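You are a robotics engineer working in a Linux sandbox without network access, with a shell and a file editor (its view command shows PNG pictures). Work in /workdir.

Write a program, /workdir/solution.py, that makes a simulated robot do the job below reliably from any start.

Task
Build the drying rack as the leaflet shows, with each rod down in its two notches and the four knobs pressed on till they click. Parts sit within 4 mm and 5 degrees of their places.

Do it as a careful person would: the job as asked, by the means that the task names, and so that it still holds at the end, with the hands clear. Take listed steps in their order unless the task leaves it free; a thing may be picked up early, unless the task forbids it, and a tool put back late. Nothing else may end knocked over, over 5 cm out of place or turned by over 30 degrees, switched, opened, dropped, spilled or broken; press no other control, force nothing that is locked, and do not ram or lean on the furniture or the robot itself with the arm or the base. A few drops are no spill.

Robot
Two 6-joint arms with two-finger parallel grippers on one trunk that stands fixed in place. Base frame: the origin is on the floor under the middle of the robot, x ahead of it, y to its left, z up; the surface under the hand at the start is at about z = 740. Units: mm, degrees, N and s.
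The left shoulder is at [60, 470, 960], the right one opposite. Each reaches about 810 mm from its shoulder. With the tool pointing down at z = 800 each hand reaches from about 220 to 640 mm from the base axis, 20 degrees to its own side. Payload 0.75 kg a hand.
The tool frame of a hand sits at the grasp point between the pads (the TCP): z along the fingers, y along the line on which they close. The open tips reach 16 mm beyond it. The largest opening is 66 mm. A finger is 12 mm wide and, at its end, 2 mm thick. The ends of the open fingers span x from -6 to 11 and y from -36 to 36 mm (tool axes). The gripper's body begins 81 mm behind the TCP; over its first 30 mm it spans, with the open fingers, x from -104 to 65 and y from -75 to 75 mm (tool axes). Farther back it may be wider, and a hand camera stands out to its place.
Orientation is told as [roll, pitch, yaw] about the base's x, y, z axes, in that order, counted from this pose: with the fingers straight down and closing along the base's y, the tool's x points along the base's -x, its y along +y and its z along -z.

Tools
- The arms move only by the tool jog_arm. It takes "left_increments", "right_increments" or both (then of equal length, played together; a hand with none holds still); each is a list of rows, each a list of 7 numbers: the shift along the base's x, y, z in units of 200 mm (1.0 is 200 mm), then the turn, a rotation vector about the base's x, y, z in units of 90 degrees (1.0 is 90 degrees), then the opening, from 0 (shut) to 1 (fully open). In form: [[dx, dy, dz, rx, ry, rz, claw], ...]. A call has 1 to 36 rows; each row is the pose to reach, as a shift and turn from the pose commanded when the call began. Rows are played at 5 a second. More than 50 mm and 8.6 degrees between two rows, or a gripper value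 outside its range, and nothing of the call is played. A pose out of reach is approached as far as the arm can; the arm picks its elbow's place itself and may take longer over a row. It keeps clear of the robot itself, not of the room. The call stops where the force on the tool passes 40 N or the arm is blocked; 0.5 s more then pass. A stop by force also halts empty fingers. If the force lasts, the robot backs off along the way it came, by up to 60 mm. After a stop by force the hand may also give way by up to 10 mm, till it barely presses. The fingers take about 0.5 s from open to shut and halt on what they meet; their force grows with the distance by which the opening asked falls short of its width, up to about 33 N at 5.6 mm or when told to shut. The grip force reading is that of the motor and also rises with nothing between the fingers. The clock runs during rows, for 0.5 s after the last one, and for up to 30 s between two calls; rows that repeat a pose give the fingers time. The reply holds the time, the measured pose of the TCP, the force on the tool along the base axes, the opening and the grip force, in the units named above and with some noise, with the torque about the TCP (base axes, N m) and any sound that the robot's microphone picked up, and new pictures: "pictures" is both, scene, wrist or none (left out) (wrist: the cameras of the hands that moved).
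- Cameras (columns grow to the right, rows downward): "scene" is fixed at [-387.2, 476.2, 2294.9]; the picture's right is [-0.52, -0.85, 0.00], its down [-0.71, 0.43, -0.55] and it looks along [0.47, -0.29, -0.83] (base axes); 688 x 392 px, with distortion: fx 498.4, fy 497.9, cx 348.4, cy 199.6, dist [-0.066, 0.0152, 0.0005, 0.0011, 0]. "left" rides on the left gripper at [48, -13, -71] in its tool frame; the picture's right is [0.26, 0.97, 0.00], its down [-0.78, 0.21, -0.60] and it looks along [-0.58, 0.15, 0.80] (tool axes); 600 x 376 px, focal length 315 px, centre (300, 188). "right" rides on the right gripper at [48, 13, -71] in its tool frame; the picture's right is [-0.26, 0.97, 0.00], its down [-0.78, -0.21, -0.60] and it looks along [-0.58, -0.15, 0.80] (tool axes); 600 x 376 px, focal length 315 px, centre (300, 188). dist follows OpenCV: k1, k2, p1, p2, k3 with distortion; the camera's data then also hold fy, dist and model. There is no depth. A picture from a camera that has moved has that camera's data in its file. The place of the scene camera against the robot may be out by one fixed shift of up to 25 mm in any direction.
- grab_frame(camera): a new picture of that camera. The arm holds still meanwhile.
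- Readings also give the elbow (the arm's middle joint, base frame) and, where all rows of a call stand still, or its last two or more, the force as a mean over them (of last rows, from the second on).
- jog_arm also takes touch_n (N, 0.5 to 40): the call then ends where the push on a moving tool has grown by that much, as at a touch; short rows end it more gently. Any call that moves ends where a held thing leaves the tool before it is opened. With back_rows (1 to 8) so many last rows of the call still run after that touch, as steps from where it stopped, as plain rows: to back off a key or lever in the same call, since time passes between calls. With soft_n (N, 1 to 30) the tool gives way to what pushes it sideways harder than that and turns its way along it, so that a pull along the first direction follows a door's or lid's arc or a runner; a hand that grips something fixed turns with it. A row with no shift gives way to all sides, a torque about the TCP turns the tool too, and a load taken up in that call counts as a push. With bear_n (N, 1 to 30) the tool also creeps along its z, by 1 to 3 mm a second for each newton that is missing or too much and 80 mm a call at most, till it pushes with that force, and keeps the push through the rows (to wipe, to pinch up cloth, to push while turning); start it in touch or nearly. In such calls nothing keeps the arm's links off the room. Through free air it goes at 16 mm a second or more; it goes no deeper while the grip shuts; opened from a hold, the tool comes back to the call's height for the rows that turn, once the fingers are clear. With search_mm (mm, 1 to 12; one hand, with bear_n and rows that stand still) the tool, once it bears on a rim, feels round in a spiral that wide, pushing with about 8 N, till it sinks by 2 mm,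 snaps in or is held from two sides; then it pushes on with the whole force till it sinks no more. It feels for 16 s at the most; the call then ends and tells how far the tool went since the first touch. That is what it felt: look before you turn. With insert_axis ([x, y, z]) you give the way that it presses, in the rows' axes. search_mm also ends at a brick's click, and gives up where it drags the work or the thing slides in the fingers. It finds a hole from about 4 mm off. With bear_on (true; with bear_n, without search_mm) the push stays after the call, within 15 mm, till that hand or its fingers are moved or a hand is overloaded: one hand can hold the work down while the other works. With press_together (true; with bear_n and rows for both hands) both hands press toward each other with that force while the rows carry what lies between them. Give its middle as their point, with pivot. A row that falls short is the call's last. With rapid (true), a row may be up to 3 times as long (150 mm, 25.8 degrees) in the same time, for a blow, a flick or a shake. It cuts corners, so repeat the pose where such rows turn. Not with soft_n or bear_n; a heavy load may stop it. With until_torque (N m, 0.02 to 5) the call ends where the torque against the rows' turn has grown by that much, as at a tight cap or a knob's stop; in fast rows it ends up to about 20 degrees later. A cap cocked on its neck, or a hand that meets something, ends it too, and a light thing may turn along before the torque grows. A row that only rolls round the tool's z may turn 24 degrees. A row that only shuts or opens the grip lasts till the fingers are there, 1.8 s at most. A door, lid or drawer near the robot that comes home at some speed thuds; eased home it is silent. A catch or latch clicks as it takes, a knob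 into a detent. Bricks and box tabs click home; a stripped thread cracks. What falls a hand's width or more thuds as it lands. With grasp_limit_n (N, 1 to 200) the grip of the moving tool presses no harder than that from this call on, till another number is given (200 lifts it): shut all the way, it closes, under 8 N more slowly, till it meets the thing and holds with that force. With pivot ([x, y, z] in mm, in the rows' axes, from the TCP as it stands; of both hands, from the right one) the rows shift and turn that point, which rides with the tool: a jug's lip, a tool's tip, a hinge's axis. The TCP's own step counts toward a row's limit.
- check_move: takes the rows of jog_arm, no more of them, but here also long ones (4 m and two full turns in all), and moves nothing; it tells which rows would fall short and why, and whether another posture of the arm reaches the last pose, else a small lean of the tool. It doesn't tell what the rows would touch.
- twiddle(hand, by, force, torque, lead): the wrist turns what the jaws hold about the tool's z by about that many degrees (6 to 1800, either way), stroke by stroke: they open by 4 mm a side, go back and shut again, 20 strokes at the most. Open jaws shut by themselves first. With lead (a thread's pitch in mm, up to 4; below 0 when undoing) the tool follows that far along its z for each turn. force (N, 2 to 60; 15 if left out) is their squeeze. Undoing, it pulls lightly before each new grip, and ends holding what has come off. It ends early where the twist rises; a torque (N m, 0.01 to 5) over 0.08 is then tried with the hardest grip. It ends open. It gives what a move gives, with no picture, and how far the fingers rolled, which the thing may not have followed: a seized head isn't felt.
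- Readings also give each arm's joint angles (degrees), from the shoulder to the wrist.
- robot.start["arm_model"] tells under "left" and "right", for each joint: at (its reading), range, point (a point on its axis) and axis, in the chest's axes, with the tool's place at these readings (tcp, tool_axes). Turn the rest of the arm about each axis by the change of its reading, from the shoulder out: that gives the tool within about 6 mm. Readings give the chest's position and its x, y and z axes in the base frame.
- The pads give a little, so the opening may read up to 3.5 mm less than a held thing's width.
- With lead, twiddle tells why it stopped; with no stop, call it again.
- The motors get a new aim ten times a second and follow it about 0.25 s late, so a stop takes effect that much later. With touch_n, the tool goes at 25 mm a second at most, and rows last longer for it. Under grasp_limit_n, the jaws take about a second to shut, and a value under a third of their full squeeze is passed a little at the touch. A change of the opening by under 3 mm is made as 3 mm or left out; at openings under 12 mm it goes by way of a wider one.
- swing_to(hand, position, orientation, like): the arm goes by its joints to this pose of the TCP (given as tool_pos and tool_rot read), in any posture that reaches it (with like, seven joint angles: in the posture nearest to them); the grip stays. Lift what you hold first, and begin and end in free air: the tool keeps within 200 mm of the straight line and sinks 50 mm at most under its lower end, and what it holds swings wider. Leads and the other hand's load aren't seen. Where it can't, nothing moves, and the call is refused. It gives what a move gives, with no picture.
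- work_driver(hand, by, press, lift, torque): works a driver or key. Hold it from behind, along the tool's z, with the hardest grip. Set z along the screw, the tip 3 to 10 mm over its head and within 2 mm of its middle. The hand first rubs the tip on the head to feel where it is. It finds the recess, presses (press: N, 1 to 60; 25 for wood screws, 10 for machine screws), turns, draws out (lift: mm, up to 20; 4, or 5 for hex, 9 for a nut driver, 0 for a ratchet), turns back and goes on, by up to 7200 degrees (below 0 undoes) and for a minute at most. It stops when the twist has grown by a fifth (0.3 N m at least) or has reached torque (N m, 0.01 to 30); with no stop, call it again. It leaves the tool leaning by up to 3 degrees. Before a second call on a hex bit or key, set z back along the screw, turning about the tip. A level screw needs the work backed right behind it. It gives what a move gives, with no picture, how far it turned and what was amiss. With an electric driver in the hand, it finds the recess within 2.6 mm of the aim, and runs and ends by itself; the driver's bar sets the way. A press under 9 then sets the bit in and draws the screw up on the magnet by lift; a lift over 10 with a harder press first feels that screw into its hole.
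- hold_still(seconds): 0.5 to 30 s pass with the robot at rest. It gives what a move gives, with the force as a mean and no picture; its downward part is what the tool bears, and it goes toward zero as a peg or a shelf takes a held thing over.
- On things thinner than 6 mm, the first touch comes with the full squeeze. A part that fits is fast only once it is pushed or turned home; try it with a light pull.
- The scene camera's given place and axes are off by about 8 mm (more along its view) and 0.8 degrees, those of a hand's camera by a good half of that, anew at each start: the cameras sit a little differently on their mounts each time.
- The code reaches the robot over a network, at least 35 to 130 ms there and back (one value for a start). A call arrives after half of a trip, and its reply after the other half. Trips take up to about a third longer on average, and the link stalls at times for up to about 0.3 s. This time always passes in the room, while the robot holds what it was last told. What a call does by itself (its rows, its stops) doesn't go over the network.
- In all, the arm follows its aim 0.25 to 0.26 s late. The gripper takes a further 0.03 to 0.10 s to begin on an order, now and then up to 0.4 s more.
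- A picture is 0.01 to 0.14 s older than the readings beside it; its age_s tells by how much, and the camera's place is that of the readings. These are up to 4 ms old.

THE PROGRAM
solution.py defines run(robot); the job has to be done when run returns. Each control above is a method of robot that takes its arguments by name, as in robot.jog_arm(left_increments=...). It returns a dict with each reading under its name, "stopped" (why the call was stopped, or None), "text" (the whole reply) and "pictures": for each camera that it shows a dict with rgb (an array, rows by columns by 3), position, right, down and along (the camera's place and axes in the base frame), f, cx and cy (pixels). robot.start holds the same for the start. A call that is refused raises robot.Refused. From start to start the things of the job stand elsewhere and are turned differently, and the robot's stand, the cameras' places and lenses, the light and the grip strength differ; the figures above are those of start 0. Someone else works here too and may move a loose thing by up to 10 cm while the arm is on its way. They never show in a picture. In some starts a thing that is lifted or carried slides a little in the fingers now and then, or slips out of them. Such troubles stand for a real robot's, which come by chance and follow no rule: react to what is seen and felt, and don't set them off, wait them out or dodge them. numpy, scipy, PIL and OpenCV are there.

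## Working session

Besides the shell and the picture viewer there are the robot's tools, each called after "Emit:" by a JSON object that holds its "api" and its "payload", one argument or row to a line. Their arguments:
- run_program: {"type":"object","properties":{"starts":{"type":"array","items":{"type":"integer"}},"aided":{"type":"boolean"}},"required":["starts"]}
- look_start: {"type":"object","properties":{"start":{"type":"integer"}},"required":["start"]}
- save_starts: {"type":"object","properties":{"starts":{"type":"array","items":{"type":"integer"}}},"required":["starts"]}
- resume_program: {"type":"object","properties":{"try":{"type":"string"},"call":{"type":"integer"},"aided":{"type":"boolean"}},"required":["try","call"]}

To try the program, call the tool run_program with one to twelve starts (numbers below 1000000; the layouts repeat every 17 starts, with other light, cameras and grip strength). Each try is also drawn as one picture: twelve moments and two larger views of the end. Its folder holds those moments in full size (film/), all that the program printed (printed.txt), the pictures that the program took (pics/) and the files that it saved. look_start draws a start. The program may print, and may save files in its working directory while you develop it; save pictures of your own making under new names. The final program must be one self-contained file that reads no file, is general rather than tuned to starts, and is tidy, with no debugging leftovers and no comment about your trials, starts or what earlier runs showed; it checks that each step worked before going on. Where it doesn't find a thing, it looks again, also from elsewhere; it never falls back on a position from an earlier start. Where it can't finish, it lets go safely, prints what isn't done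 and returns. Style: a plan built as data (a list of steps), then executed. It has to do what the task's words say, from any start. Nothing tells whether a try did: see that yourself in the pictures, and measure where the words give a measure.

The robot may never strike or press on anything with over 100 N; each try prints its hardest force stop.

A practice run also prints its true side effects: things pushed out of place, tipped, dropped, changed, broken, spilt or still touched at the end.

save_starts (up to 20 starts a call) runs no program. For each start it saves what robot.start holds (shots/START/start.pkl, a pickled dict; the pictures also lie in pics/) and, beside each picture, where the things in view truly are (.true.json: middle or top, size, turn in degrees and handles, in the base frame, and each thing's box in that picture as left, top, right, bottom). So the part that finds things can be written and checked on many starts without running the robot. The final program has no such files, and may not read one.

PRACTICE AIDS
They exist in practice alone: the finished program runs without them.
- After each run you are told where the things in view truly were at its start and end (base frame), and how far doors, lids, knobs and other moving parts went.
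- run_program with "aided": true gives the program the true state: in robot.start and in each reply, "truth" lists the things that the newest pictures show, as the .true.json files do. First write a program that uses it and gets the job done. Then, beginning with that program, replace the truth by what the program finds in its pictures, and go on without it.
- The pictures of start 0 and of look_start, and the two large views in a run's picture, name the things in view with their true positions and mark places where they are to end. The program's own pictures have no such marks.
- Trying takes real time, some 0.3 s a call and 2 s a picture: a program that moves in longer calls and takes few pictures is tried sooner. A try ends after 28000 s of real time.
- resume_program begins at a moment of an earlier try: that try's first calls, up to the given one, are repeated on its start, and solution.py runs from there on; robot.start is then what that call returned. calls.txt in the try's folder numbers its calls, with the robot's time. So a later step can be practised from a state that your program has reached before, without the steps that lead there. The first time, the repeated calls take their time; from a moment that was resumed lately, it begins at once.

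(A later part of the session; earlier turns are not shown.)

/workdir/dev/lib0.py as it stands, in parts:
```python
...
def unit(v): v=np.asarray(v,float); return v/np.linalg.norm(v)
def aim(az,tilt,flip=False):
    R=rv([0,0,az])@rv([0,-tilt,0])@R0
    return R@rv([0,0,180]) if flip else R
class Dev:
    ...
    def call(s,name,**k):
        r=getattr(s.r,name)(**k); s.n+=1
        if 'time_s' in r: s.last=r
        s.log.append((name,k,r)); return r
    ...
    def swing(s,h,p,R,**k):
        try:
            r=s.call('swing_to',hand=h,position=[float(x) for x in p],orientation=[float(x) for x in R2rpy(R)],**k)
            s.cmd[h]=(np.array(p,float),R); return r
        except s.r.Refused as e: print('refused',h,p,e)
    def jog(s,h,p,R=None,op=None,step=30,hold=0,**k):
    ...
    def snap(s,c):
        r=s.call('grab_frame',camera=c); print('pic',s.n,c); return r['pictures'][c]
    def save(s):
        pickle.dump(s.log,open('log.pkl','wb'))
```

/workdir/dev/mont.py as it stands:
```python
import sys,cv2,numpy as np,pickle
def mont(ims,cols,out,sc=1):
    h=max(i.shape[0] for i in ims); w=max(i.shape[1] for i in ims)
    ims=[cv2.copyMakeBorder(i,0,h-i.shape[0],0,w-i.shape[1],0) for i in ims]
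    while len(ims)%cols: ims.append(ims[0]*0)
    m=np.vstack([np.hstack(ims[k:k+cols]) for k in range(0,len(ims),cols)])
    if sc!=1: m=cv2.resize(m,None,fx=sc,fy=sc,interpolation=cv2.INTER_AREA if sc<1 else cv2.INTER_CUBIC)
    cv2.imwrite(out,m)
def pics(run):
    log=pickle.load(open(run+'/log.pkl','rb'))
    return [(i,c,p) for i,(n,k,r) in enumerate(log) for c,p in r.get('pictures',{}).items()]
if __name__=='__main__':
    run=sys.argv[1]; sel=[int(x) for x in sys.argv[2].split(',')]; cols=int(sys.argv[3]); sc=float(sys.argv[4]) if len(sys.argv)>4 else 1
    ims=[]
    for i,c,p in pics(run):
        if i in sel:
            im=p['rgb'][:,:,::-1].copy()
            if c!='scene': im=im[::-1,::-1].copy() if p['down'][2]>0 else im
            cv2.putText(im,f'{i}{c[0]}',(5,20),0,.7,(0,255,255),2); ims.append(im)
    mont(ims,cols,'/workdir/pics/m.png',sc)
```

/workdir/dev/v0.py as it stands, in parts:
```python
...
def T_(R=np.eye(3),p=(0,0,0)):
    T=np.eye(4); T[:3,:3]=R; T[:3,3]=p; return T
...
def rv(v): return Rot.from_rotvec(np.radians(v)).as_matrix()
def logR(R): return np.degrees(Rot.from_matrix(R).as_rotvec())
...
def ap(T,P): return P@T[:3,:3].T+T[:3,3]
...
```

```bash
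cd /workdir/dev; cat > k0.py <<'E'
from v0 import *
R0=np.diag([-1.,1.,-1.])
def rpy2R(r): return Rot.from_euler('xyz',r,degrees=True).as_matrix()@R0
J=[0,1,3,4,5,6]
class Kin:
    def __init__(s,start,h):
        m=start['arm_model'][h]; c=np.array([0,0,960.])
        s.q0=np.array(m['at'])[J]; s.pt=np.array(m['point'])[J]+c; a=np.array(m['axis'])[J]; s.ax=a/np.linalg.norm(a,axis=1)[:,None]
        u,_,v=np.linalg.svd(np.array(m['tool_axes']).T); s.T0=T_(u@v,np.array(m['tcp'])+c)
    def fk(s,q):
        T=np.eye(4); P=[];A=[]
        for i in range(6):
            P.append(ap(T,s.pt[i])); A.append(T[:3,:3]@s.ax[i])
            R=rv(s.ax[i]*(q[i]-s.q0[i])); T=T@T_(R,s.pt[i]-R@s.pt[i])
        T=T@s.T0; P=np.array(P); A=np.array(A)
        return T,np.r_[np.radians(np.cross(A,T[:3,3]-P)).T,A.T],P,A
    def ik(s,Tg,q):
        q=np.array(q,float)
        for _ in range(10):
            T,Jm,_,_=s.fk(q); q+=np.linalg.solve(Jm,np.r_[Tg[:3,3]-T[:3,3],logR(Tg[:3,:3]@T[:3,:3].T)])
        return q
E
cat > a2.py <<'E'
from k0 import *
np.set_printoptions(suppress=True,linewidth=200,precision=2)
log=pickle.load(open('/workdir/runs/005_start0/log.pkl','rb'))
K={h:Kin(log[0][2],h) for h in('left','right')}
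for h in K:
    T,Jm,P,A=K[h].fk(np.zeros(6)); print(P,A,T)
for i,(n,k,r) in enumerate(log):
    if 'cmd' in k:
        h,p,R=k['cmd']; q=np.array(r[h+'_joint angles'])[J]
        Tm=T_(rpy2R(r[h+'_tool_rot']),r[h+'_tool_pos'])
        qc=K[h].ik(T_(R,p),q)
        if h=='left' and (i<38 or 68<i<110) or i>210: print(i,h[0],p,Tm[:3,3]-p,q-qc,np.array(r[h+'_contact_force']),(K[h].fk(q)[0]-Tm)[:3,3].round(1))
E
python3 a2.py
```

```text
[[  60.    470.    912.  ]
 [  60.    470.    960.  ]
 [ 119.56  470.04 1260.02]
 [ 119.57  469.99 1460.02]
 [ 119.57  470.04 1560.02]
 [ 119.61  469.97 1664.83]] [[ 0.  0. -1.]
 [ 0.  1.  0.]
 [ 0.  1. -0.]
 [-0. -0. -1.]
 [ 0.  1. -0.]
 [-0.  0. -1.]] [[   1.      0.     -0.    119.51]
 [  -0.      1.     -0.    470.  ]
 [   0.      0.      1.   1759.84]
 [   0.      0.      0.      1.  ]]
[[  60.   -470.    911.9 ]
 [  60.   -470.    960.  ]
 [ 119.54 -470.02 1260.01]
 [ 119.55 -470.03 1460.03]
 [ 119.6  -469.95 1559.99]
 [ 119.6  -470.   1664.7 ]] [[ 0.  0.  1.]
 [ 0.  1.  0.]
 [ 0.  1.  0.]
 [ 0. -0.  1.]
 [ 0.  1. -0.]
 [-0.  0.  1.]] [[   1.     -0.     -0.    119.52]
 [   0.      1.      0.   -469.94]
 [   0.     -0.      1.   1759.71]
 [   0.      0.      0.      1.  ]]
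3 l [400. 150. 950.] [ -0.9   2.4 -13.4] [-0.19  1.37  0.25  0.28  0.15 -0.66] [ 1.7 -2.2  0.3] [ 0.1 -0.1  0.3]
4 l [402. 150. 950.] [ -3.    2.  -13.2] [ 0.04  1.12  0.57  0.06  0.05 -0.19] [ 0.6 -1.1 -0.3] [0.1 0.1 0.1]
5 l [404. 150. 950.] [ -4.4   2.5 -13. ] [ 0.16  0.88  0.9   0.26 -0.04 -0.44] [-1.8  0.6 -1.5] [-0.4 -0.3 -0. ]
6 l [406. 150. 950.] [ -4.9   2.  -11.1] [ 0.19  0.63  0.93  0.15 -0.14 -0.29] [-1.8  0.8 -0.8] [ 0.2 -0.   0.1]
7 l [408. 150. 950.] [-4.5  2.4 -9.7] [ 0.11  0.38  1.06  0.36 -0.24 -0.55] [-1.9  2.2  0. ] [-0.2  0.1  0.1]
8 l [410. 150. 950.] [-4.3  1.9 -8. ] [ 0.23  0.23  0.99  0.18 -0.34 -0.33] [-2.6  1.7 -1.1] [-0.3 -0.4  0.2]
9 l [412. 150. 950.] [-3.8  2.  -7.6] [ 0.05  0.28  0.82  0.3  -0.15 -0.51] [-2.6  1.8  1. ] [0.3 0.1 0.1]
10 l [414. 150. 950.] [-4.5  2.1 -6.9] [ 0.17  0.13  0.96  0.13 -0.16 -0.3 ] [-2.4  1.4 -0.3] [-0.  -0.1 -0.3]
11 l [416. 150. 950.] [-4.8  2.9 -7.6] [ 0.08  0.08  1.1   0.27 -0.17 -0.5 ] [-2.5  3.1 -0.3] [ 0.1 -0.  -0. ]
12 l [414. 150. 950.] [-2.7  2.8 -7.5] [-0.13  0.33  0.76  0.73 -0.06 -1.  ] [-0.5  0.1 -0.7] [-0.1 -0.  -0.1]
13 l [412. 150. 950.] [-0.5  3.1 -7.6] [-0.35  0.58  0.42  0.7   0.05 -1.01] [ 1.  -0.4 -0.3] [ 0.   0.  -0.1]
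14 l [410. 150. 950.] [-0.1  2.7 -8.5] [-0.27  0.83  0.29  0.58  0.16 -0.83] [ 1.3 -1.3  0.3] [-0.5 -0.2 -0.6]
15 l [408. 150. 950.] [ 0.9  1.9 -8.4] [-0.29  1.08 -0.04  0.56  0.26 -0.75] [ 1.3 -1.3  0. ] [-0.3 -0.2 -0.7]
16 l [406. 150. 950.] [  0.7   1.5 -10.2] [-0.31  1.33 -0.17  0.55  0.36 -0.69] [ 2.3 -1.6  0.3] [ 0.3  0.  -0.3]
17 l [404. 150. 950.] [  0.7   1.6 -12.2] [-0.24  1.48 -0.1   0.46  0.26 -0.64] [ 1.9 -2.1 -0.3] [-0.2 -0.3  0.3]
18 l [402. 150. 950.] [  0.    0.7 -12.9] [-0.16  1.62 -0.13  0.26  0.35 -0.39] [ 2.6 -2.4 -0.6] [ 0.1  0.5 -0.3]
19 l [400. 150. 950.] [ -0.3   1.5 -12.4] [-0.19  1.47  0.05  0.38  0.35 -0.56] [ 3.3 -1.5 -0.6] [-0.2  0.3 -0.6]
20 l [398. 150. 950.] [ -0.7   1.2 -13.6] [-0.12  1.62  0.03  0.3   0.24 -0.33] [ 2.4 -2.2 -1.3] [ 0.2  0.1 -0.2]
21 l [396. 150. 950.] [ -0.5   1.  -13.3] [-0.05  1.56  0.01  0.14  0.22 -0.21] [ 2.1 -2.5 -0.8] [-0.2 -0.1  0.1]
22 l [394. 150. 950.] [  0.7   1.4 -12.7] [-0.29  1.61 -0.21  0.38  0.31 -0.61] [ 2.3 -2.2 -0.8] [0.5 0.  0.5]
23 l [392. 150. 950.] [ -0.1   1.7 -11.9] [-0.22  1.45 -0.02  0.43  0.39 -0.51] [ 2.2 -2.3 -1.2] [-0.   0.1 -0.4]
24 l [390. 150. 950.] [  0.7   2.2 -12.7] [-0.36  1.49  0.06  0.68  0.17 -0.92] [ 2.7 -2.  -0.8] [-0.1  0.1 -0. ]
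25 l [388. 150. 950.] [  0.1   2.  -12.9] [-0.3   1.54  0.05  0.85  0.15 -1.05] [ 2.7 -1.5 -1.2] [ 0.1 -0.2 -0. ]
26 l [386. 150. 950.] [  0.5   2.7 -13.2] [-0.44  1.48  0.14  1.32  0.12 -1.68] [ 4.  -2.3 -0.4] [-0.2 -0.2  0.3]
27 l [384. 150. 950.] [  0.8   2.6 -12. ] [-0.69  1.52 -0.06  2.4   0.39 -2.92] [ 2.2 -2.4 -0.7] [ 0.3  0.1 -0.4]
28 l [386. 150. 950.] [ -1.6   2.9 -12.8] [-0.34  1.18  0.34  1.92  0.32 -2.18] [-0.3 -0.4 -0.4] [-0.2 -0.4  0.5]
29 l [388. 150. 950.] [ -3.9   2.7 -12.7] [-0.1   0.94  0.65  1.75  0.35 -2.05] [-1.4  0.6 -1.9] [-0.4 -0.3  0.2]
30 l [390. 150. 950.] [ -3.7   3.4 -11.2] [-0.26  0.69  0.76  1.98  0.27 -2.32] [-1.8  0.8 -1.7] [-0.1 -0.1  0.1]
31 l [392. 150. 950.] [-2.7  4.1 -9.1] [-0.22  0.45  0.78  0.53  0.19 -0.41] [-1.1  1.6 -0.2] [-0.   0.  -0.1]
32 l [394. 150. 950.] [-2.8  2.6 -6.4] [ 0.01  0.21  0.59 -0.22  0.21  0.09] [-1.8  1.7  0.2] [0.1 0.1 0.3]
33 l [396. 150. 950.] [-3.2  2.6 -6.9] [ 0.05  0.26  0.71 -0.16  0.12 -0.01] [-2.7  1.4  0.3] [-0.   0.1 -0.2]
34 l [398. 150. 950.] [-3.6  2.3 -6.8] [ 0.18  0.22  0.83 -0.3   0.04  0.17] [-2.1  1.8 -0.4] [-0.6  0.1 -0.6]
35 l [400. 150. 950.] [-4.3  2.4 -7.3] [ 0.21  0.17  0.85 -0.32 -0.05  0.24] [-1.9  1.5 -0.6] [ 0.1 -0.3  0.3]
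36 l [400. 150. 950.] [-4.1  2.4 -7.2] [ 0.21  0.17  0.85 -0.32  0.05  0.14] [-3.3  1.8  0.6] [-0.3 -0.1 -0. ]
37 l [400. 152. 950.] [-2.9  1.3 -7. ] [ 0.16  0.4   0.55 -0.31  0.1   0.2 ] [-1.9  0.2 -0.4] [-0.2  0.3 -0.2]
69 l [400. 150. 950.] [ -1.9   0.3 -13.3] [ 0.21  1.57  0.05 -0.52  0.25  0.54] [ 2.6 -2.4 -1.6] [ 0.1 -0.2 -0.4]
70 l [400. 150. 952.] [ -2.    0.3 -13.8] [ 0.21  1.47  0.24 -0.43 -0.03  0.45] [ 2.2 -1.5 -1.5] [ 0.  -0.1  0.3]
71 l [400. 150. 954.] [ -2.7   1.  -14.8] [ 0.21  1.46  0.43 -0.35 -0.12  0.37] [ 1.5 -1.7 -1.5] [ 0.1 -0.3  0.3]
72 l [400. 150. 956.] [ -3.6   1.8 -15.5] [ 0.21  1.35  0.62 -0.37  0.    0.28] [ 1.  -0.6 -1.8] [ 0.1 -0.3  0.4]
73 l [400. 150. 958.] [ -3.9   2.2 -16.9] [ 0.21  1.44  0.81 -0.4  -0.08  0.4 ] [ 0.1  0.5 -3. ] [-0.1 -0.1 -0.1]
74 l [400. 150. 960.] [ -4.1   2.5 -17.9] [ 0.21  1.53  0.91 -0.33 -0.16  0.32] [ 0.4  0.3 -2.1] [-0.2 -0.3 -0.3]
75 l [400. 150. 962.] [ -4.1   2.4 -17.8] [ 0.21  1.51  0.91 -0.26 -0.14  0.25] [ 0.8 -0.9 -2.6] [-0.2 -0.2 -0.3]
76 l [400. 150. 964.] [ -4.1   2.4 -17.9] [ 0.21  1.49  0.91 -0.29 -0.12  0.27] [ 0.5 -0.4 -1.8] [-0.2 -0.2 -0.1]
77 l [400. 150. 966.] [ -4.    2.6 -18.1] [ 0.21  1.47  0.91 -0.52 -0.1   0.6 ] [ 1.1  0.  -2.2] [-0.  -0.2  0.2]
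78 l [400. 150. 964.] [ -3.9   2.5 -15.8] [ 0.21  1.29  0.71 -0.59  0.28  0.67] [ 0.3  0.1 -2.1] [-0.1 -0.1 -0.1]
79 l [400. 150. 962.] [ -3.2   2.1 -13.1] [ 0.21  1.11  0.41 -0.66  0.46  0.75] [ 0.3 -0.3 -1.1] [-0.  -0.4  0.3]
80 l [400. 150. 960.] [-2.3  1.2 -9.9] [ 0.21  0.93  0.21 -0.73  0.34  0.72] [ 1.6 -0.3 -1.1] [ 0.2 -0.4  0.2]
81 l [400. 150. 958.] [-1.8  0.8 -7.5] [ 0.21  0.74  0.21 -0.6   0.22  0.6 ] [ 1.2 -1.4  0.7] [-0.2 -0.3 -0.5]
82 l [400. 150. 956.] [-1.9  0.9 -6.7] [ 0.21  0.55  0.32 -0.67  0.1   0.58] [ 0.8 -1.6  0.9] [-0.2 -0.2 -0.2]
83 l [400. 150. 954.] [-1.7  0.6 -4.5] [ 0.21  0.36  0.23 -0.65  0.28  0.67] [ 0.8 -0.5  0.8] [-0.5  0.1 -0.6]
84 l [400. 150. 952.] [-1.2  0.4 -2.3] [ 0.21  0.17  0.04 -0.73  0.37  0.65] [-1.  -0.1  1.5] [-0.3 -0.2 -0.2]
85 l [400. 150. 950.] [-1.3  0.2 -1.7] [ 0.21  0.07  0.05 -0.82  0.35  0.84] [ 0.2 -0.7  1.4] [-0.2  0.1 -0. ]
86 l [400. 150. 948.] [-1.3  0.8 -2.5] [ 0.21  0.07  0.17 -0.71  0.23  0.74] [ 0.4 -1.5  1.1] [-0.5 -0.4  0.2]
87 l [400. 150. 946.] [-1.2  0.3 -3.2] [ 0.21  0.27  0.08 -0.7   0.21  0.64] [ 0.1 -0.1  2.4] [-0.3 -0.2 -0.1]
88 l [400. 150. 944.] [-1.5  0.5 -3.4] [ 0.21  0.17  0.21 -0.8   0.19  0.74] [ 0.3 -1.3  1.4] [-0.4  0.   0.2]
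89 l [400. 150. 942.] [-1.3  0.3 -3. ] [ 0.21  0.26  0.03 -0.8   0.37  0.84] [ 0.  -0.2  1.1] [-0.3 -0.1 -0.2]
90 l [400. 150. 940.] [-1.6  0.6 -1.7] [ 0.21  0.06  0.05 -0.8   0.35  0.85] [-0.3 -0.3  1.4] [-0.  -0.4  0.1]
91 l [400. 150. 938.] [-1.2  0.  -1.6] [ 0.21  0.15 -0.02 -0.81  0.43  0.77] [-0.3  0.6  2.6] [-0.3  0.1 -0.5]
92 l [400. 150. 936.] [-1.5  0.5 -2.4] [ 0.21  0.13  0.11 -0.82  0.31  0.89] [-0.4 -0.6  2.1] [-0.3 -0.1 -0.2]
93 l [400. 150. 934.] [-1.7  0.7 -2.8] [ 0.21  0.12  0.25 -0.74  0.19  0.81] [ 1.  -0.6  1. ] [-0.5 -0.1 -0.3]
94 l [400. 150. 936.] [-1.7  0.7 -4.9] [ 0.21  0.33  0.41 -0.62 -0.29  0.69] [-0.2  0.  -0.1] [-0.2 -0.3  0.1]
95 l [400. 150. 938.] [-2.7  1.4 -8. ] [ 0.21  0.55  0.58 -0.41 -0.17  0.37] [ 0.8 -0.7 -1.4] [-0.4 -0.2  0.1]
96 l [400. 150. 940.] [ -3.3   2.1 -10.9] [ 0.21  0.76  0.75 -0.3  -0.15  0.25] [-0.9 -0.4 -0.5] [-0.7 -0.3  0.1]
97 l [400. 150. 942.] [ -4.2   2.7 -13.5] [ 0.11  0.96  0.93 -0.4  -0.13  0.34] [ 0.   0.2 -2.2] [ 0.   0.5 -0.2]
98 l [400. 150. 944.] [ -4.6   2.9 -15.5] [ 0.11  1.17  0.91 -0.3  -0.11  0.24] [ 0.9  1.2 -2.6] [0.4 0.2 0.3]
99 l [400. 150. 946.] [ -4.5   3.7 -17.2] [ 0.11  1.37  0.98 -0.6  -0.09  0.64] [ 0.9  0.3 -2.1] [ 0.1  0.1 -0.3]
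100 l [400. 150. 948.] [ -4.    2.9 -17.7] [ 0.11  1.57  0.87 -0.51 -0.17  0.64] [-0.3 -1.  -2. ] [ 0.2  0.2 -0.4]
101 l [400. 150. 950.] [ -4.2   3.  -18. ] [ 0.11  1.47  0.95 -0.52 -0.15  0.54] [-0.2 -0.2 -1.5] [0.1 0.4 0.1]
102 l [400.49 152.15 951.03] [-3.59  2.85 -9.73] [ 0.03  0.55  0.81 -0.1   0.08 -0.06] [ 0.4 -1.  -0.2] [-0.   0.2 -0.3]
103 l [399.17 152.2  945.  ] [ -2.67   3.2  -10.  ] [-0.01  0.72  0.53 -0.64  0.3   0.7 ] [ 0.2 -0.9 -0.9] [ 0.2  0.  -0.1]
104 l [399.36 145.26 950.5 ] [ -2.16   2.54 -10.2 ] [ 0.05  0.86  0.4  -0.72  0.35  0.81] [0.6 0.1 0. ] [-0.   0.  -0.3]
105 l [400.51 152.08 947.91] [ -2.81   2.82 -10.91] [ 0.03  0.84  0.63 -0.55  0.07  0.59] [ 0.5 -0.1 -0.9] [ 0.1  0.1 -0.3]
106 l [404.67 150.47 954.73] [ -2.67   2.23 -10.53] [ 0.1   0.8   0.48 -0.26  0.24  0.05] [ 0.1  0.6 -0.6] [-0.2 -0.4  0.2]
107 l [397.22 153.71 947.07] [-1.42  3.59 -9.07] [-0.15  0.64  0.59 -0.1   0.13 -0.07] [-0.4  0.2 -0.9] [-0.5 -0.2 -0.3]
108 l [403.93 148.32 953.21] [ -1.83   2.68 -12.61] [-0.05  1.11  0.54  0.02  0.01 -0.15] [ 1.5 -1.8 -0.2] [-0.2 -0.3 -0.1]
109 l [395.76 152.8  949.38] [ -1.96   2.4  -12.08] [-0.03  1.05  0.5  -0.04  0.03 -0.13] [ 0.5 -0.7 -0.9] [-0.1 -0.1  0.3]
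211 r [ 400. -200.  950.] [ -3.3  -2.1 -12.8] [ 0.05  1.13  0.89 -0.03 -0.26  0.11] [-1.4 -0.3 -1.1] [ 0.1 -0.1 -0.2]
212 r [ 400.49 -197.85  951.03] [-1.89 -2.05 -9.83] [-0.03  0.86  0.7  -0.03 -0.2   0.03] [ 1.3  0.4 -0.6] [-0.2 -0.  -0.2]
213 r [ 399.17 -197.8   945.  ] [-2.27 -2.5  -9.2 ] [-0.04  0.64  0.8  -0.03 -0.27  0.02] [-0.6 -1.  -1.1] [-0.   0.1  0.4]
214 r [ 399.36 -204.74  950.5 ] [ -1.86  -1.16 -11.9 ] [ 0.09  1.29  0.4  -0.03 -0.13  0.06] [-0.2  0.1 -1.1] [0.  0.5 0.2]
215 r [ 400.51 -197.92  947.91] [-1.81 -0.78 -5.21] [ 0.08  0.51  0.31 -0.03  0.04  0.14] [ 0.2 -0.2  0.6] [ 0.1  0.  -0.2]
216 r [ 404.67 -199.53  954.73] [-2.07  0.33 -6.73] [ 0.18  0.43  0.69 -0.03 -0.55  0.24] [-1.2 -0.6 -0.7] [ 0.1 -0.2  0. ]
217 r [ 397.22 -196.29  947.07] [ 0.28 -0.41 -6.17] [-0.06  0.75  0.08 -0.03 -0.07  0.1 ] [-0.9 -0.3  0.5] [-0.2 -0.2  0.1]
218 r [ 403.93 -201.68  953.21] [-2.03 -0.12 -8.71] [ 0.15  0.71  0.66 -0.03 -0.41  0.21] [ 1.   1.9 -0.1] [-0.1 -0.3 -0. ]
219 r [ 395.76 -197.2   949.38] [ -2.16  -1.9  -11.78] [ 0.01  1.09  0.69 -0.03 -0.21  0.08] [ 0.   0.4 -0.1] [-0.2  0.   0.2]
```

```bash
cd /workdir/dev; cat >> k0.py <<'E'
LIM=np.array([[-175,175],[-104,70],[2,178],[-175,175],[-105,126],[-175,175.]])
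def ik_all(h,T):
    sg=1 if h=='right' else -1; S=np.array([60,-470*sg,960.]); W=T[:3,3]-199.8*T[:3,2]-S
    az=np.degrees(np.arctan2(W[1],W[0])); r=np.hypot(W[0],W[1]); D=np.linalg.norm(W); L1=np.hypot(59.55,300); L2=300
    if D>L1+L2-1: return []
    a=np.degrees(np.arccos((L1**2+D**2-L2**2)/(2*L1*D))); e=np.degrees(np.arccos((D**2-L1**2-L2**2)/(2*L1*L2))); b=np.degrees(np.arctan2(59.55,300))
    q2=np.degrees(np.arctan2(r,W[2]))-a-b; q3=e+b
    M=(rv([0,0,az])@rv([0,q2+q3,0])).T@T[:3,:3]
    out=[]
    for s in(1,-1):
        q5=s*np.degrees(np.arccos(np.clip(M[2,2],-1,1))); q4=np.degrees(np.arctan2(s*M[1,2],s*M[0,2])); q6=np.degrees(np.arctan2(s*M[2,1],-s*M[2,0]))
        q=np.array([sg*az,q2,q3,sg*q4,q5,sg*q6])
        if (q>LIM[:,0]+3).all() and (q<LIM[:,1]-3).all(): out.append(q)
    return out
E
cat > e3.py <<'E'
import sys; sys.path.insert(0,'/workdir/dev')
from k0 import *
def run(robot):
    d=Dev(robot); rs=np.random.RandomState(int(abs(robot.start['left_tool_pos'][0]*10)))
    b=[t for t in robot.start['truth'] if t['name']=='rack base'][0]['centre']
    for h in('left','right'): d.swing(h,[380,380 if h=='left' else -380,1080],aim(0,0))
    for h in('left','right'):
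        K=Kin(robot.start,h); sg=1 if h=='left' else -1
        cam=np.array([48,-13*sg,-71.]); al=unit([-.58,.15*sg,.8])
        q=np.array(d.last[h+'_joint angles'])[J]; n=0
        while n<34:
            R=aim(-sg*50+rs.uniform(-60,60),rs.uniform(-20,80))@rv([0,0,rs.uniform(-180,180)])
            look=R@unit(al+[.25,0,.18])
            if look[2]>-.4: continue
            p=np.array(b)+[rs.uniform(-40,40),sg*rs.uniform(-20,60),0]-look*rs.uniform(240,400)-R@cam
            T=T_(R,p); qs=[s for s in ik_all(h,T) if abs(s[4])>12]
            if not qs: continue
            q1=min(qs,key=lambda s:abs(s-q).sum())
            box=np.array([[x,y,z] for x in(-110,70) for y in(-75,75) for z in(-81,-200)]+[[0,0,20]],float)
            ok=True
            for t in np.linspace(0,1,12):
                Pw=ap(K.fk(q+(q1-q)*t)[0],box)
                if Pw[:,2].min()<840 or (Pw[:,0]-np.clip(Pw[:,2]-740,0,400)*.5).max()>b[0]+110 or Pw[:,0].min()<130 or (Pw[:,1]*sg).min()<-200: ok=False
            if not ok: continue
            if d.swing(h,p,R,like=[float(x) for x in np.insert(q1,2,0)]) is None: continue
            d.call('hold_still',seconds=.5); d.snap(h); n+=1
            if n%4==0:
                for k in range(2):
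                    d.jog(h,p+rs.uniform(-12,12,3),rv(rs.uniform(-3,3,3))@R,hold=2); d.snap(h)
            q=np.array(d.last[h+'_joint angles'])[J]
        R=aim(-sg*45,40,True); d.swing(h,[b[0]-40,b[1]+sg*80,1000],R)
        for op in(1,.75,.5,.25,.0):
            d.jog(h,[b[0]-10,b[1]+sg*30,870],R,op=op,hold=4); d.snap(h)
        d.jog(h,[b[0]-40,b[1]+sg*80,1000],R,op=1)
        d.swing(h,[380,380*sg,1080],aim(0,0))
    d.save()
E
cat lib0.py e3.py > ../solution.py; python3 -c "
from k0 import *
s=pickle.load(open('../shots/0/start.pkl','rb'))
for h in('left','right'):
    K=Kin(s,h); q=np.array([20,30,80,40,50,-70.]); print(ik_all(h,K.fk(q)[0]))
"
```

```text
[array([ 20.00316848,  30.00371223,  80.00168563,  40.0618764 ,
        49.98328879, -69.99502753]), array([  20.00316848,   30.00371223,   80.00168563, -139.9381236 ,
        -49.98328879,  110.00497247])]
[array([ 19.99046396,  29.97192391,  80.04966598,  40.07329749,
        49.96641256, -70.01235811]), array([  19.99046396,   29.97192391,   80.04966598, -139.92670251,
        -49.96641256,  109.98764189])]
```

Emit:
{"api": "run_program", "payload": {
  "starts": [0,7,26],
  "aided": true
}}

```text
start 0: the simulator could not run this start; take another

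start 7: the simulator could not run this start; take another

start 26: the simulator could not run this start; take another
```

```bash
cd /workdir; grep -v "^pic" runs/00[678]*/printed.txt | cut -c1-250 | head -20
```

```text
(no output)
```

```bash
cd /workdir; ls -la runs; for d in runs/00[6-9]*; do echo $d; ls $d | head; ls $d/pics 2>/dev/null | wc -l; done; ps aux --sort=-%cpu | head -8; df -h /workdir | tail -1; free -m
```

```text
total 36
drwxr-xr-x 9 agent agent 4096 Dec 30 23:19 .
drwxr-xr-x 7 agent agent 4096 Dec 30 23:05 ..
drwxr-xr-x 3 agent agent 4096 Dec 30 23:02 002_start1
drwxr-xr-x 4 agent agent 4096 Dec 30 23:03 003_start0
drwxr-xr-x 4 agent agent 4096 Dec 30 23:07 004_start0
drwxr-xr-x 4 agent agent 4096 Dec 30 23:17 005_start0
drwxr-xr-x 4 agent agent 4096 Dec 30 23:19 006_start0
drwxr-xr-x 4 agent agent 4096 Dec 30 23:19 006_start26
drwxr-xr-x 4 agent agent 4096 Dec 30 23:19 006_start7
runs/006_start0
pics
printed.txt
solution.py
30
runs/006_start26
pics
printed.txt
solution.py
18
runs/006_start7
pics
printed.txt
solution.py
34
USER       PID %CPU %MEM    VSZ   RSS TTY      STAT START   TIME COMMAND
root         1  0.1  0.3  64824 12712 ?        S<Ll Dec30   1:01 /process_api --firecracker-init --addr 0.0.0.0:2024 --max-ws-buffer-size 32768 --block-local-connections --log-vsock-port 5002 --control-vsock-port 5001 --listen-vsock-port 2024 --tcp-readiness-only --auth-required
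root      1242  0.0  0.0      0     0 ?        I    Dec30   0:02 [kworker/0:0-events]
root       344  0.0  0.0      0     0 ?        I    Dec30   0:01 [kworker/1:2-events]
root        39  0.0  0.0      0     0 ?        S    Dec30   0:01 [kcompactd0]
root        15  0.0  0.0      0     0 ?        I    Dec30   0:01 [rcu_preempt]
root        12  0.0  0.0      0     0 ?        I    Dec30   0:00 [kworker/u8:0-kvfree_rcu_reclaim]
/dev/vda        252G  1.5G   80G   2% /
               total        used        free      shared  buff/cache   available
Mem:            3987         208        3874          13          52        3778
Swap:              0           0           0
```

```bash
cd /workdir; for d in runs/006*; do echo $d; cut -c1-200 $d/printed.txt | tail -5; ls -la --time-style=full-iso $d/pics | tail -2; done; cd dev; cat > t3.py <<'E'
# offline replay of the sampler in e3.py, bounded
import time
exec(open('lib0.py').read()); from k0 import *
s=pickle.load(open('../shots/0/start.pkl','rb')); b=[397,-33,760]
h='left'; K=Kin(s,h); sg=1; rs=np.random.RandomState(int(abs(s['left_tool_pos'][0]*10)))
cam=np.array([48,-13*sg,-71.]); al=unit([-.58,.15*sg,.8]); q=ik_all(h,T_(aim(0,0),[380,380,1080]))[0]
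box=np.array([[x,y,z] for x in(-110,70) for y in(-75,75) for z in(-81,-200)]+[[0,0,20]],float)
n=0; fails=0
for it in range(6000):
    R=aim(-sg*50+rs.uniform(-60,60),rs.uniform(-20,80))@rv([0,0,rs.uniform(-180,180)]); look=R@unit(al+[.25,0,.18])
    if look[2]>-.4: continue
    p=np.array(b)+[rs.uniform(-40,40),sg*rs.uniform(-20,60),0]-look*rs.uniform(240,400)-R@cam
    qs=[s for s in ik_all(h,T_(R,p)) if abs(s[4])>12]
    if not qs: continue
    q1=min(qs,key=lambda s:abs(s-q).sum()); ok=True
    for t in np.linspace(0,1,12):
        Pw=ap(K.fk(q+(q1-q)*t)[0],box)
        if Pw[:,2].min()<840 or (Pw[:,0]-np.clip(Pw[:,2]-740,0,400)*.5).max()>b[0]+110 or Pw[:,0].min()<130 or (Pw[:,1]*sg).min()<-200: ok=False; break
    if ok: n+=1; q=q1+[0,1,.6,0,0,0]; last=it
    elif t==0: fails+=1
print('accepted',n,'last accepted at',last,'rejected already at the start pose',fails)
E
timeout 120 python3 t3.py
```

```text
runs/006_start0
pic 24 left
pic 27 left
pic 30 left
pic 32 left
pic 34 left
-rw-r--r-- 1 agent agent    199 1970-01-01 00:00:00.000000000 +0000 040_left.json
-rw-r--r-- 1 agent agent 340649 1970-01-01 00:00:00.000000000 +0000 040_left.png
runs/006_start26
pic 8 left
pic 11 left
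pic 14 left
pic 16 left
pic 18 left
-rw-r--r-- 1 agent agent    194 1970-01-01 00:00:00.000000000 +0000 021_left.json
-rw-r--r-- 1 agent agent 384729 1970-01-01 00:00:00.000000000 +0000 021_left.png
runs/006_start7
pic 30 left
pic 32 left
pic 34 left
pic 37 left
pic 40 left
-rw-r--r-- 1 agent agent    197 1970-01-01 00:00:00.000000000 +0000 046_left.json
-rw-r--r-- 1 agent agent 316790 1970-01-01 00:00:00.000000000 +0000 046_left.png
accepted 56 last accepted at 135 rejected already at the start pose 3315
```

```bash
cd /workdir/dev
python3 - <<'E'
s=open('e3.py').read()
s=s.replace("def run(robot):\n","def run(robot):\n    import faulthandler; faulthandler.dump_traceback_later(900,exit=True,file=open('watchdog.txt','w'))\n")
s=s.replace("        while n<34:\n","        for attempt in range(4000):\n            if n>=30: break\n")
s=s.replace("np.linspace(0,1,12):","np.linspace(0,1,12)[1:]:")
s=s.replace("            q=np.array(d.last[h+'_joint angles'])[J]\n        R=aim","            q=q1\n        R=aim")
s=s.replace("    d.save()\n","    d.save(); faulthandler.cancel_dump_traceback_later()\n")
open('e3.py','w').write(s)
E
grep -n "attempt\|q=q1\|faulthandler" e3.py; cat lib0.py e3.py > ../solution.py
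```

```text
4:    import faulthandler; faulthandler.dump_traceback_later(900,exit=True,file=open('watchdog.txt','w'))
12:        for attempt in range(4000):
32:            q=q1
38:    d.save(); faulthandler.cancel_dump_traceback_later()
```

Emit:
{"api": "run_program", "payload": {
  "starts": [0,7,26],
  "aided": true
}}

```text
start 0: the program ran to its end; ended at 314 s after 264 calls; force stops 0; side effects: none; picture: runs/007_start0/film.png
truly, at the start (base frame, mm): rack base middle [397.0, -33.0, 760.0], turned -90.0 degrees; rack post middle [355.0, 349.0, 756.0], turned -90.0 degrees; rack post middle [355.0, 299.0, 756.0], turned -90.0 degrees; rack post middle [355.0, 249.0, 756.0], turned -90.0 degrees; rack post middle [355.0, 199.0, 756.0], turned -90.0 degrees; notched rail middle [485.0, 275.0, 758.0], turned 0.0 degrees; notched rail middle [533.0, 275.0, 758.0], turned 0.0 degrees; drying rod middle [425.0, -238.0, 754.0], turned -90.0 degrees; drying rod middle [425.0, -282.0, 754.0], turned -90.0 degrees; drying rod middle [425.0, -326.0, 754.0], turned -90.0 degrees; drying rod middle [425.0, -370.0, 754.0], turned -90.0 degrees; drying rod middle [425.0, -414.0, 754.0], turned -90.0 degrees; post knob middle [627.0, 367.0, 750.0], turned -128.0 degrees; post knob middle [613.0, 278.0, 751.0], turned -77.0 degrees; post knob middle [744.0, 233.0, 750.0], turned -59.0 degrees; post knob middle [641.0, 217.0, 750.0], turned 175.0 degrees
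truly, at the end (base frame, mm): rack base middle [397.0, -33.0, 760.0], turned -90.0 degrees; rack post middle [355.0, 349.0, 756.0], turned -90.0 degrees; rack post middle [355.0, 299.0, 756.0], turned -90.0 degrees; rack post middle [355.0, 249.0, 756.0], turned -90.0 degrees; rack post middle [355.0, 199.0, 756.0], turned -90.0 degrees; notched rail middle [485.0, 275.0, 758.0], turned 0.0 degrees; notched rail middle [533.0, 275.0, 758.0], turned 0.0 degrees; drying rod middle [425.0, -238.0, 754.0], turned -90.0 degrees; drying rod middle [425.0, -282.0, 754.0], turned -90.0 degrees; drying rod middle [425.0, -326.0, 754.0], turned -90.0 degrees; drying rod middle [425.0, -370.0, 754.0], turned -90.0 degrees; drying rod middle [425.0, -414.0, 754.0], turned -90.0 degrees; post knob middle [744.0, 233.0, 750.0], turned -59.0 degrees; post knob middle [641.0, 217.0, 750.0], turned 175.0 degrees; rod board middle [425.0, -325.0, 746.0], turned -90.0 degrees; post board middle [425.0, 275.0, 746.0], turned -90.0 degrees
pic 5 left
pic 8 left
pic 11 left
pic 14 left
pic 16 left
pic 18 left
pic 21 left
pic 24 left
pic 27 left
pic 30 left
pic 32 left
pic 34 left
pic 37 left
pic 40 left
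pic 43 left
pic 46 left
pic 48 left
pic 50 left
pic 53 left
pic 56 left
pic 59 left
pic 62 left
pic 64 left
pic 66 left
pic 69 left
pic 72 left
pic 75 left
pic 78 left
pic 80 left
pic 82 left
pic 85 left
pic 88 left
pic 91 left
pic 94 left
pic 96 left
pic 98 left
pic 101 left
pic 104 left
pic 107 left
pic 110 left
pic 112 left
pic 114 left
pic 117 left
pic 120 left
pic 123 left
pic 125 left
pic 127 left
pic 129 left
pic 131 left
pic 136 right
pic 139 right
pic 142 right
pic 145 right
pic 147 right
pic 149 right
pic 152 right
pic 155 right
pic 158 right
pic 161 right
pic 163 right
pic 165 right
pic 168 right
pic 171 right
pic 174 right
pic 177 right
pic 179 right
pic 181 right
pic 184 right
pic 187 right
pic 190 right
pic 193 right
pic 195 right
pic 197 right
pic 200 right
pic 203 right
pic 206 right
pic 209 right
pic 211 right
pic 213 right
pic 216 right
pic 219 right
pic 222 right
pic 225 right
pic 227 right
pic 229 right
pic 232 right
pic 235 right
pic 238 right
pic 241 right
pic 243 right
pic 245 right
pic 248 right
pic 251 right
pic 254 right
pic 256 right
pic 258 right
pic 260 right
pic 262 right

start 7: the program ran to its end; ended at 281 s after 264 calls; force stops 0; side effects: none; picture: runs/007_start7/film.png
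truly, at the start (base frame, mm): rack base middle [370.0, -90.0, 760.0], turned -89.0 degrees; rack post middle [305.0, 299.0, 756.0], turned -90.0 degrees; rack post middle [305.0, 249.0, 756.0], turned -90.0 degrees; rack post middle [305.0, 199.0, 756.0], turned -90.0 degrees; rack post middle [305.0, 149.0, 756.0], turned -90.0 degrees; notched rail middle [435.0, 225.0, 758.0], turned 0.0 degrees; notched rail middle [483.0, 225.0, 758.0], turned 0.0 degrees; drying rod middle [375.0, -288.0, 754.0], turned -90.0 degrees; drying rod middle [375.0, -332.0, 754.0], turned -90.0 degrees; drying rod middle [375.0, -376.0, 754.0], turned -90.0 degrees; drying rod middle [375.0, -420.0, 754.0], turned -90.0 degrees; drying rod middle [375.0, -464.0, 754.0], turned -90.0 degrees; post knob middle [619.0, 327.0, 750.0], turned 65.0 degrees; post knob middle [608.0, 242.0, 750.0], turned 109.0 degrees; post knob middle [566.0, 248.0, 750.0], turned 6.0 degrees; post knob middle [535.0, 315.0, 758.0], turned -154.0 degrees
truly, at the end (base frame, mm): rack base middle [370.0, -90.0, 760.0], turned -89.0 degrees; rack post middle [305.0, 299.0, 756.0], turned -90.0 degrees; rack post middle [305.0, 249.0, 756.0], turned -90.0 degrees; rack post middle [305.0, 199.0, 756.0], turned -90.0 degrees; rack post middle [305.0, 149.0, 756.0], turned -90.0 degrees; notched rail middle [435.0, 225.0, 758.0], turned 0.0 degrees; notched rail middle [483.0, 225.0, 758.0], turned 0.0 degrees; drying rod middle [375.0, -288.0, 754.0], turned -90.0 degrees; drying rod middle [375.0, -332.0, 754.0], turned -90.0 degrees; drying rod middle [375.0, -376.0, 754.0], turned -90.0 degrees; drying rod middle [375.0, -420.0, 754.0], turned -90.0 degrees; drying rod middle [375.0, -464.0,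 754.0], turned -90.0 degrees; post knob middle [619.0, 327.0, 750.0], turned 65.0 degrees; post knob middle [608.0, 242.0, 750.0], turned 109.0 degrees; post knob middle [566.0, 248.0, 750.0], turned 6.0 degrees; post knob middle [535.0, 315.0, 758.0], turned -154.0 degrees
pic 5 left
pic 8 left
pic 11 left
pic 14 left
pic 16 left
pic 18 left
pic 21 left
pic 24 left
pic 27 left
pic 30 left
pic 32 left
pic 34 left
pic 37 left
pic 40 left
pic 43 left
pic 46 left
pic 48 left
pic 50 left
pic 53 left
pic 56 left
pic 59 left
pic 62 left
pic 64 left
pic 66 left
pic 69 left
pic 72 left
pic 75 left
pic 78 left
pic 80 left
pic 82 left
pic 85 left
pic 88 left
pic 91 left
pic 94 left
pic 96 left
pic 98 left
pic 101 left
pic 104 left
pic 107 left
pic 110 left
pic 112 left
pic 114 left
pic 117 left
pic 120 left
pic 123 left
pic 125 left
pic 127 left
pic 129 left
pic 131 left
pic 136 right
pic 139 right
pic 142 right
pic 145 right
pic 147 right
pic 149 right
pic 152 right
pic 155 right
pic 158 right
pic 161 right
pic 163 right
pic 165 right
pic 168 right
pic 171 right
pic 174 right
pic 177 right
pic 179 right
pic 181 right
pic 184 right
pic 187 right
pic 190 right
pic 193 right
pic 195 right
pic 197 right
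pic 200 right
pic 203 right
pic 206 right
pic 209 right
pic 211 right
pic 213 right
pic 216 right
pic 219 right
pic 222 right
pic 225 right
pic 227 right
pic 229 right
pic 232 right
pic 235 right
pic 238 right
pic 241 right
pic 243 right
pic 245 right
pic 248 right
pic 251 right
pic 254 right
pic 256 right
pic 258 right
pic 260 right
pic 262 right

start 26: the program ran to its end; ended at 280 s after 264 calls; force stops 0; side effects: none; picture: runs/007_start26/film.png
truly, at the start (base frame, mm): rack base middle [398.0, 15.0, 760.0], turned -92.0 degrees; rack post middle [305.0, 399.0, 756.0], turned -90.0 degrees; rack post middle [305.0, 349.0, 756.0], turned -90.0 degrees; rack post middle [305.0, 299.0, 756.0], turned -90.0 degrees; rack post middle [305.0, 249.0, 756.0], turned -90.0 degrees; notched rail middle [435.0, 325.0, 758.0], turned 0.0 degrees; notched rail middle [483.0, 325.0, 758.0], turned 0.0 degrees; drying rod middle [375.0, -188.0, 754.0], turned -90.0 degrees; drying rod middle [375.0, -232.0, 754.0], turned -90.0 degrees; drying rod middle [375.0, -276.0, 754.0], turned -90.0 degrees; drying rod middle [375.0, -320.0, 754.0], turned -90.0 degrees; drying rod middle [375.0, -364.0, 754.0], turned -90.0 degrees; post knob middle [623.0, 339.0, 750.0], turned 47.0 degrees; post knob middle [592.0, 284.0, 750.0], turned -29.0 degrees; post knob middle [570.0, 340.0, 750.0], turned -127.0 degrees; post knob middle [708.0, 376.0, 750.0], turned 116.0 degrees
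truly, at the end (base frame, mm): rack base middle [398.0, 15.0, 760.0], turned -92.0 degrees; rack post middle [305.0, 399.0, 756.0], turned -90.0 degrees; rack post middle [305.0, 349.0, 756.0], turned -90.0 degrees; rack post middle [305.0, 299.0, 756.0], turned -90.0 degrees; rack post middle [305.0, 249.0, 756.0], turned -90.0 degrees; notched rail middle [435.0, 325.0, 758.0], turned 0.0 degrees; notched rail middle [483.0, 325.0, 758.0], turned 0.0 degrees; drying rod middle [375.0, -188.0, 754.0], turned -90.0 degrees; drying rod middle [375.0, -232.0, 754.0], turned -90.0 degrees; drying rod middle [375.0, -276.0, 754.0], turned -90.0 degrees; drying rod middle [375.0, -320.0, 754.0], turned -90.0 degrees; drying rod middle [375.0, -364.0, 754.0], turned -90.0 degrees; post knob middle [623.0, 339.0, 750.0], turned 47.0 degrees; post knob middle [592.0, 284.0, 750.0], turned -29.0 degrees; post knob middle [570.0, 340.0, 750.0], turned -127.0 degrees; post knob middle [708.0, 376.0, 750.0], turned 116.0 degrees
pic 5 left
pic 8 left
pic 11 left
pic 14 left
pic 16 left
pic 18 left
pic 21 left
pic 24 left
pic 27 left
pic 30 left
pic 32 left
pic 34 left
pic 37 left
pic 40 left
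pic 43 left
pic 46 left
pic 48 left
pic 50 left
pic 53 left
pic 56 left
pic 59 left
pic 62 left
pic 64 left
pic 66 left
pic 69 left
pic 72 left
pic 75 left
pic 78 left
pic 80 left
pic 82 left
pic 85 left
pic 88 left
pic 91 left
pic 94 left
pic 96 left
pic 98 left
pic 101 left
pic 104 left
pic 107 left
pic 110 left
pic 112 left
pic 114 left
pic 117 left
pic 120 left
pic 123 left
pic 125 left
pic 127 left
pic 129 left
pic 131 left
pic 136 right
pic 139 right
pic 142 right
pic 145 right
pic 147 right
pic 149 right
pic 152 right
pic 155 right
pic 158 right
pic 161 right
pic 163 right
pic 165 right
pic 168 right
pic 171 right
pic 174 right
pic 177 right
pic 179 right
pic 181 right
pic 184 right
pic 187 right
pic 190 right
pic 193 right
pic 195 right
pic 197 right
pic 200 right
pic 203 right
pic 206 right
pic 209 right
pic 211 right
pic 213 right
pic 216 right
pic 219 right
pic 222 right
pic 225 right
pic 227 right
pic 229 right
pic 232 right
pic 235 right
pic 238 right
pic 241 right
pic 243 right
pic 245 right
pic 248 right
pic 251 right
pic 254 right
pic 256 right
pic 258 right
pic 260 right
pic 262 right
```

```bash
cd /workdir; ls runs; grep -v "^pic" runs/007*/printed.txt | cut -c1-250 | head -20; grep -c "^pic" runs/007*/printed.txt
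```

```text
002_start1
003_start0
004_start0
005_start0
006_start0
006_start26
006_start7
007_start0
007_start26
007_start7
runs/007_start0/printed.txt:98
runs/007_start26/printed.txt:98
runs/007_start7/printed.txt:98
```

```bash
cd /workdir; python3 - <<'E'
import sys; sys.path.insert(0,'dev')
from mont import *
log=pickle.load(open('runs/007_start7/log.pkl','rb'))
ims=[]
for i in(123,125,127,129,131):
    print(i,log[i-1][2]['left_finger_gap'],log[i-1][2]['right_finger_gap'])
for i in(123,127,129,131):
    im=log[i][2]['pictures']['left']['rgb'][:,:,::-1]
    im=(255*(im/255.)**.55).astype(np.uint8); im=cv2.resize(im,None,fx=1.25,fy=1.25)
    for x in range(0,600,50): im[::8,int(x*1.25)]=(0,0,255); cv2.putText(im,str(x),(int(x*1.25),10),0,.4,(0,0,255))
    for y in range(0,376,50): im[int(y*1.25),::8]=(0,0,255); cv2.putText(im,str(y),(0,int(y*1.25)),0,.4,(0,0,255))
    ims.append(im)
mont(ims,2,'pics/m.png')
E
```

```text
123 65.9 65.9
125 50.0 65.9
127 33.0 65.9
129 17.0 65.9
131 0.0 65.9
```

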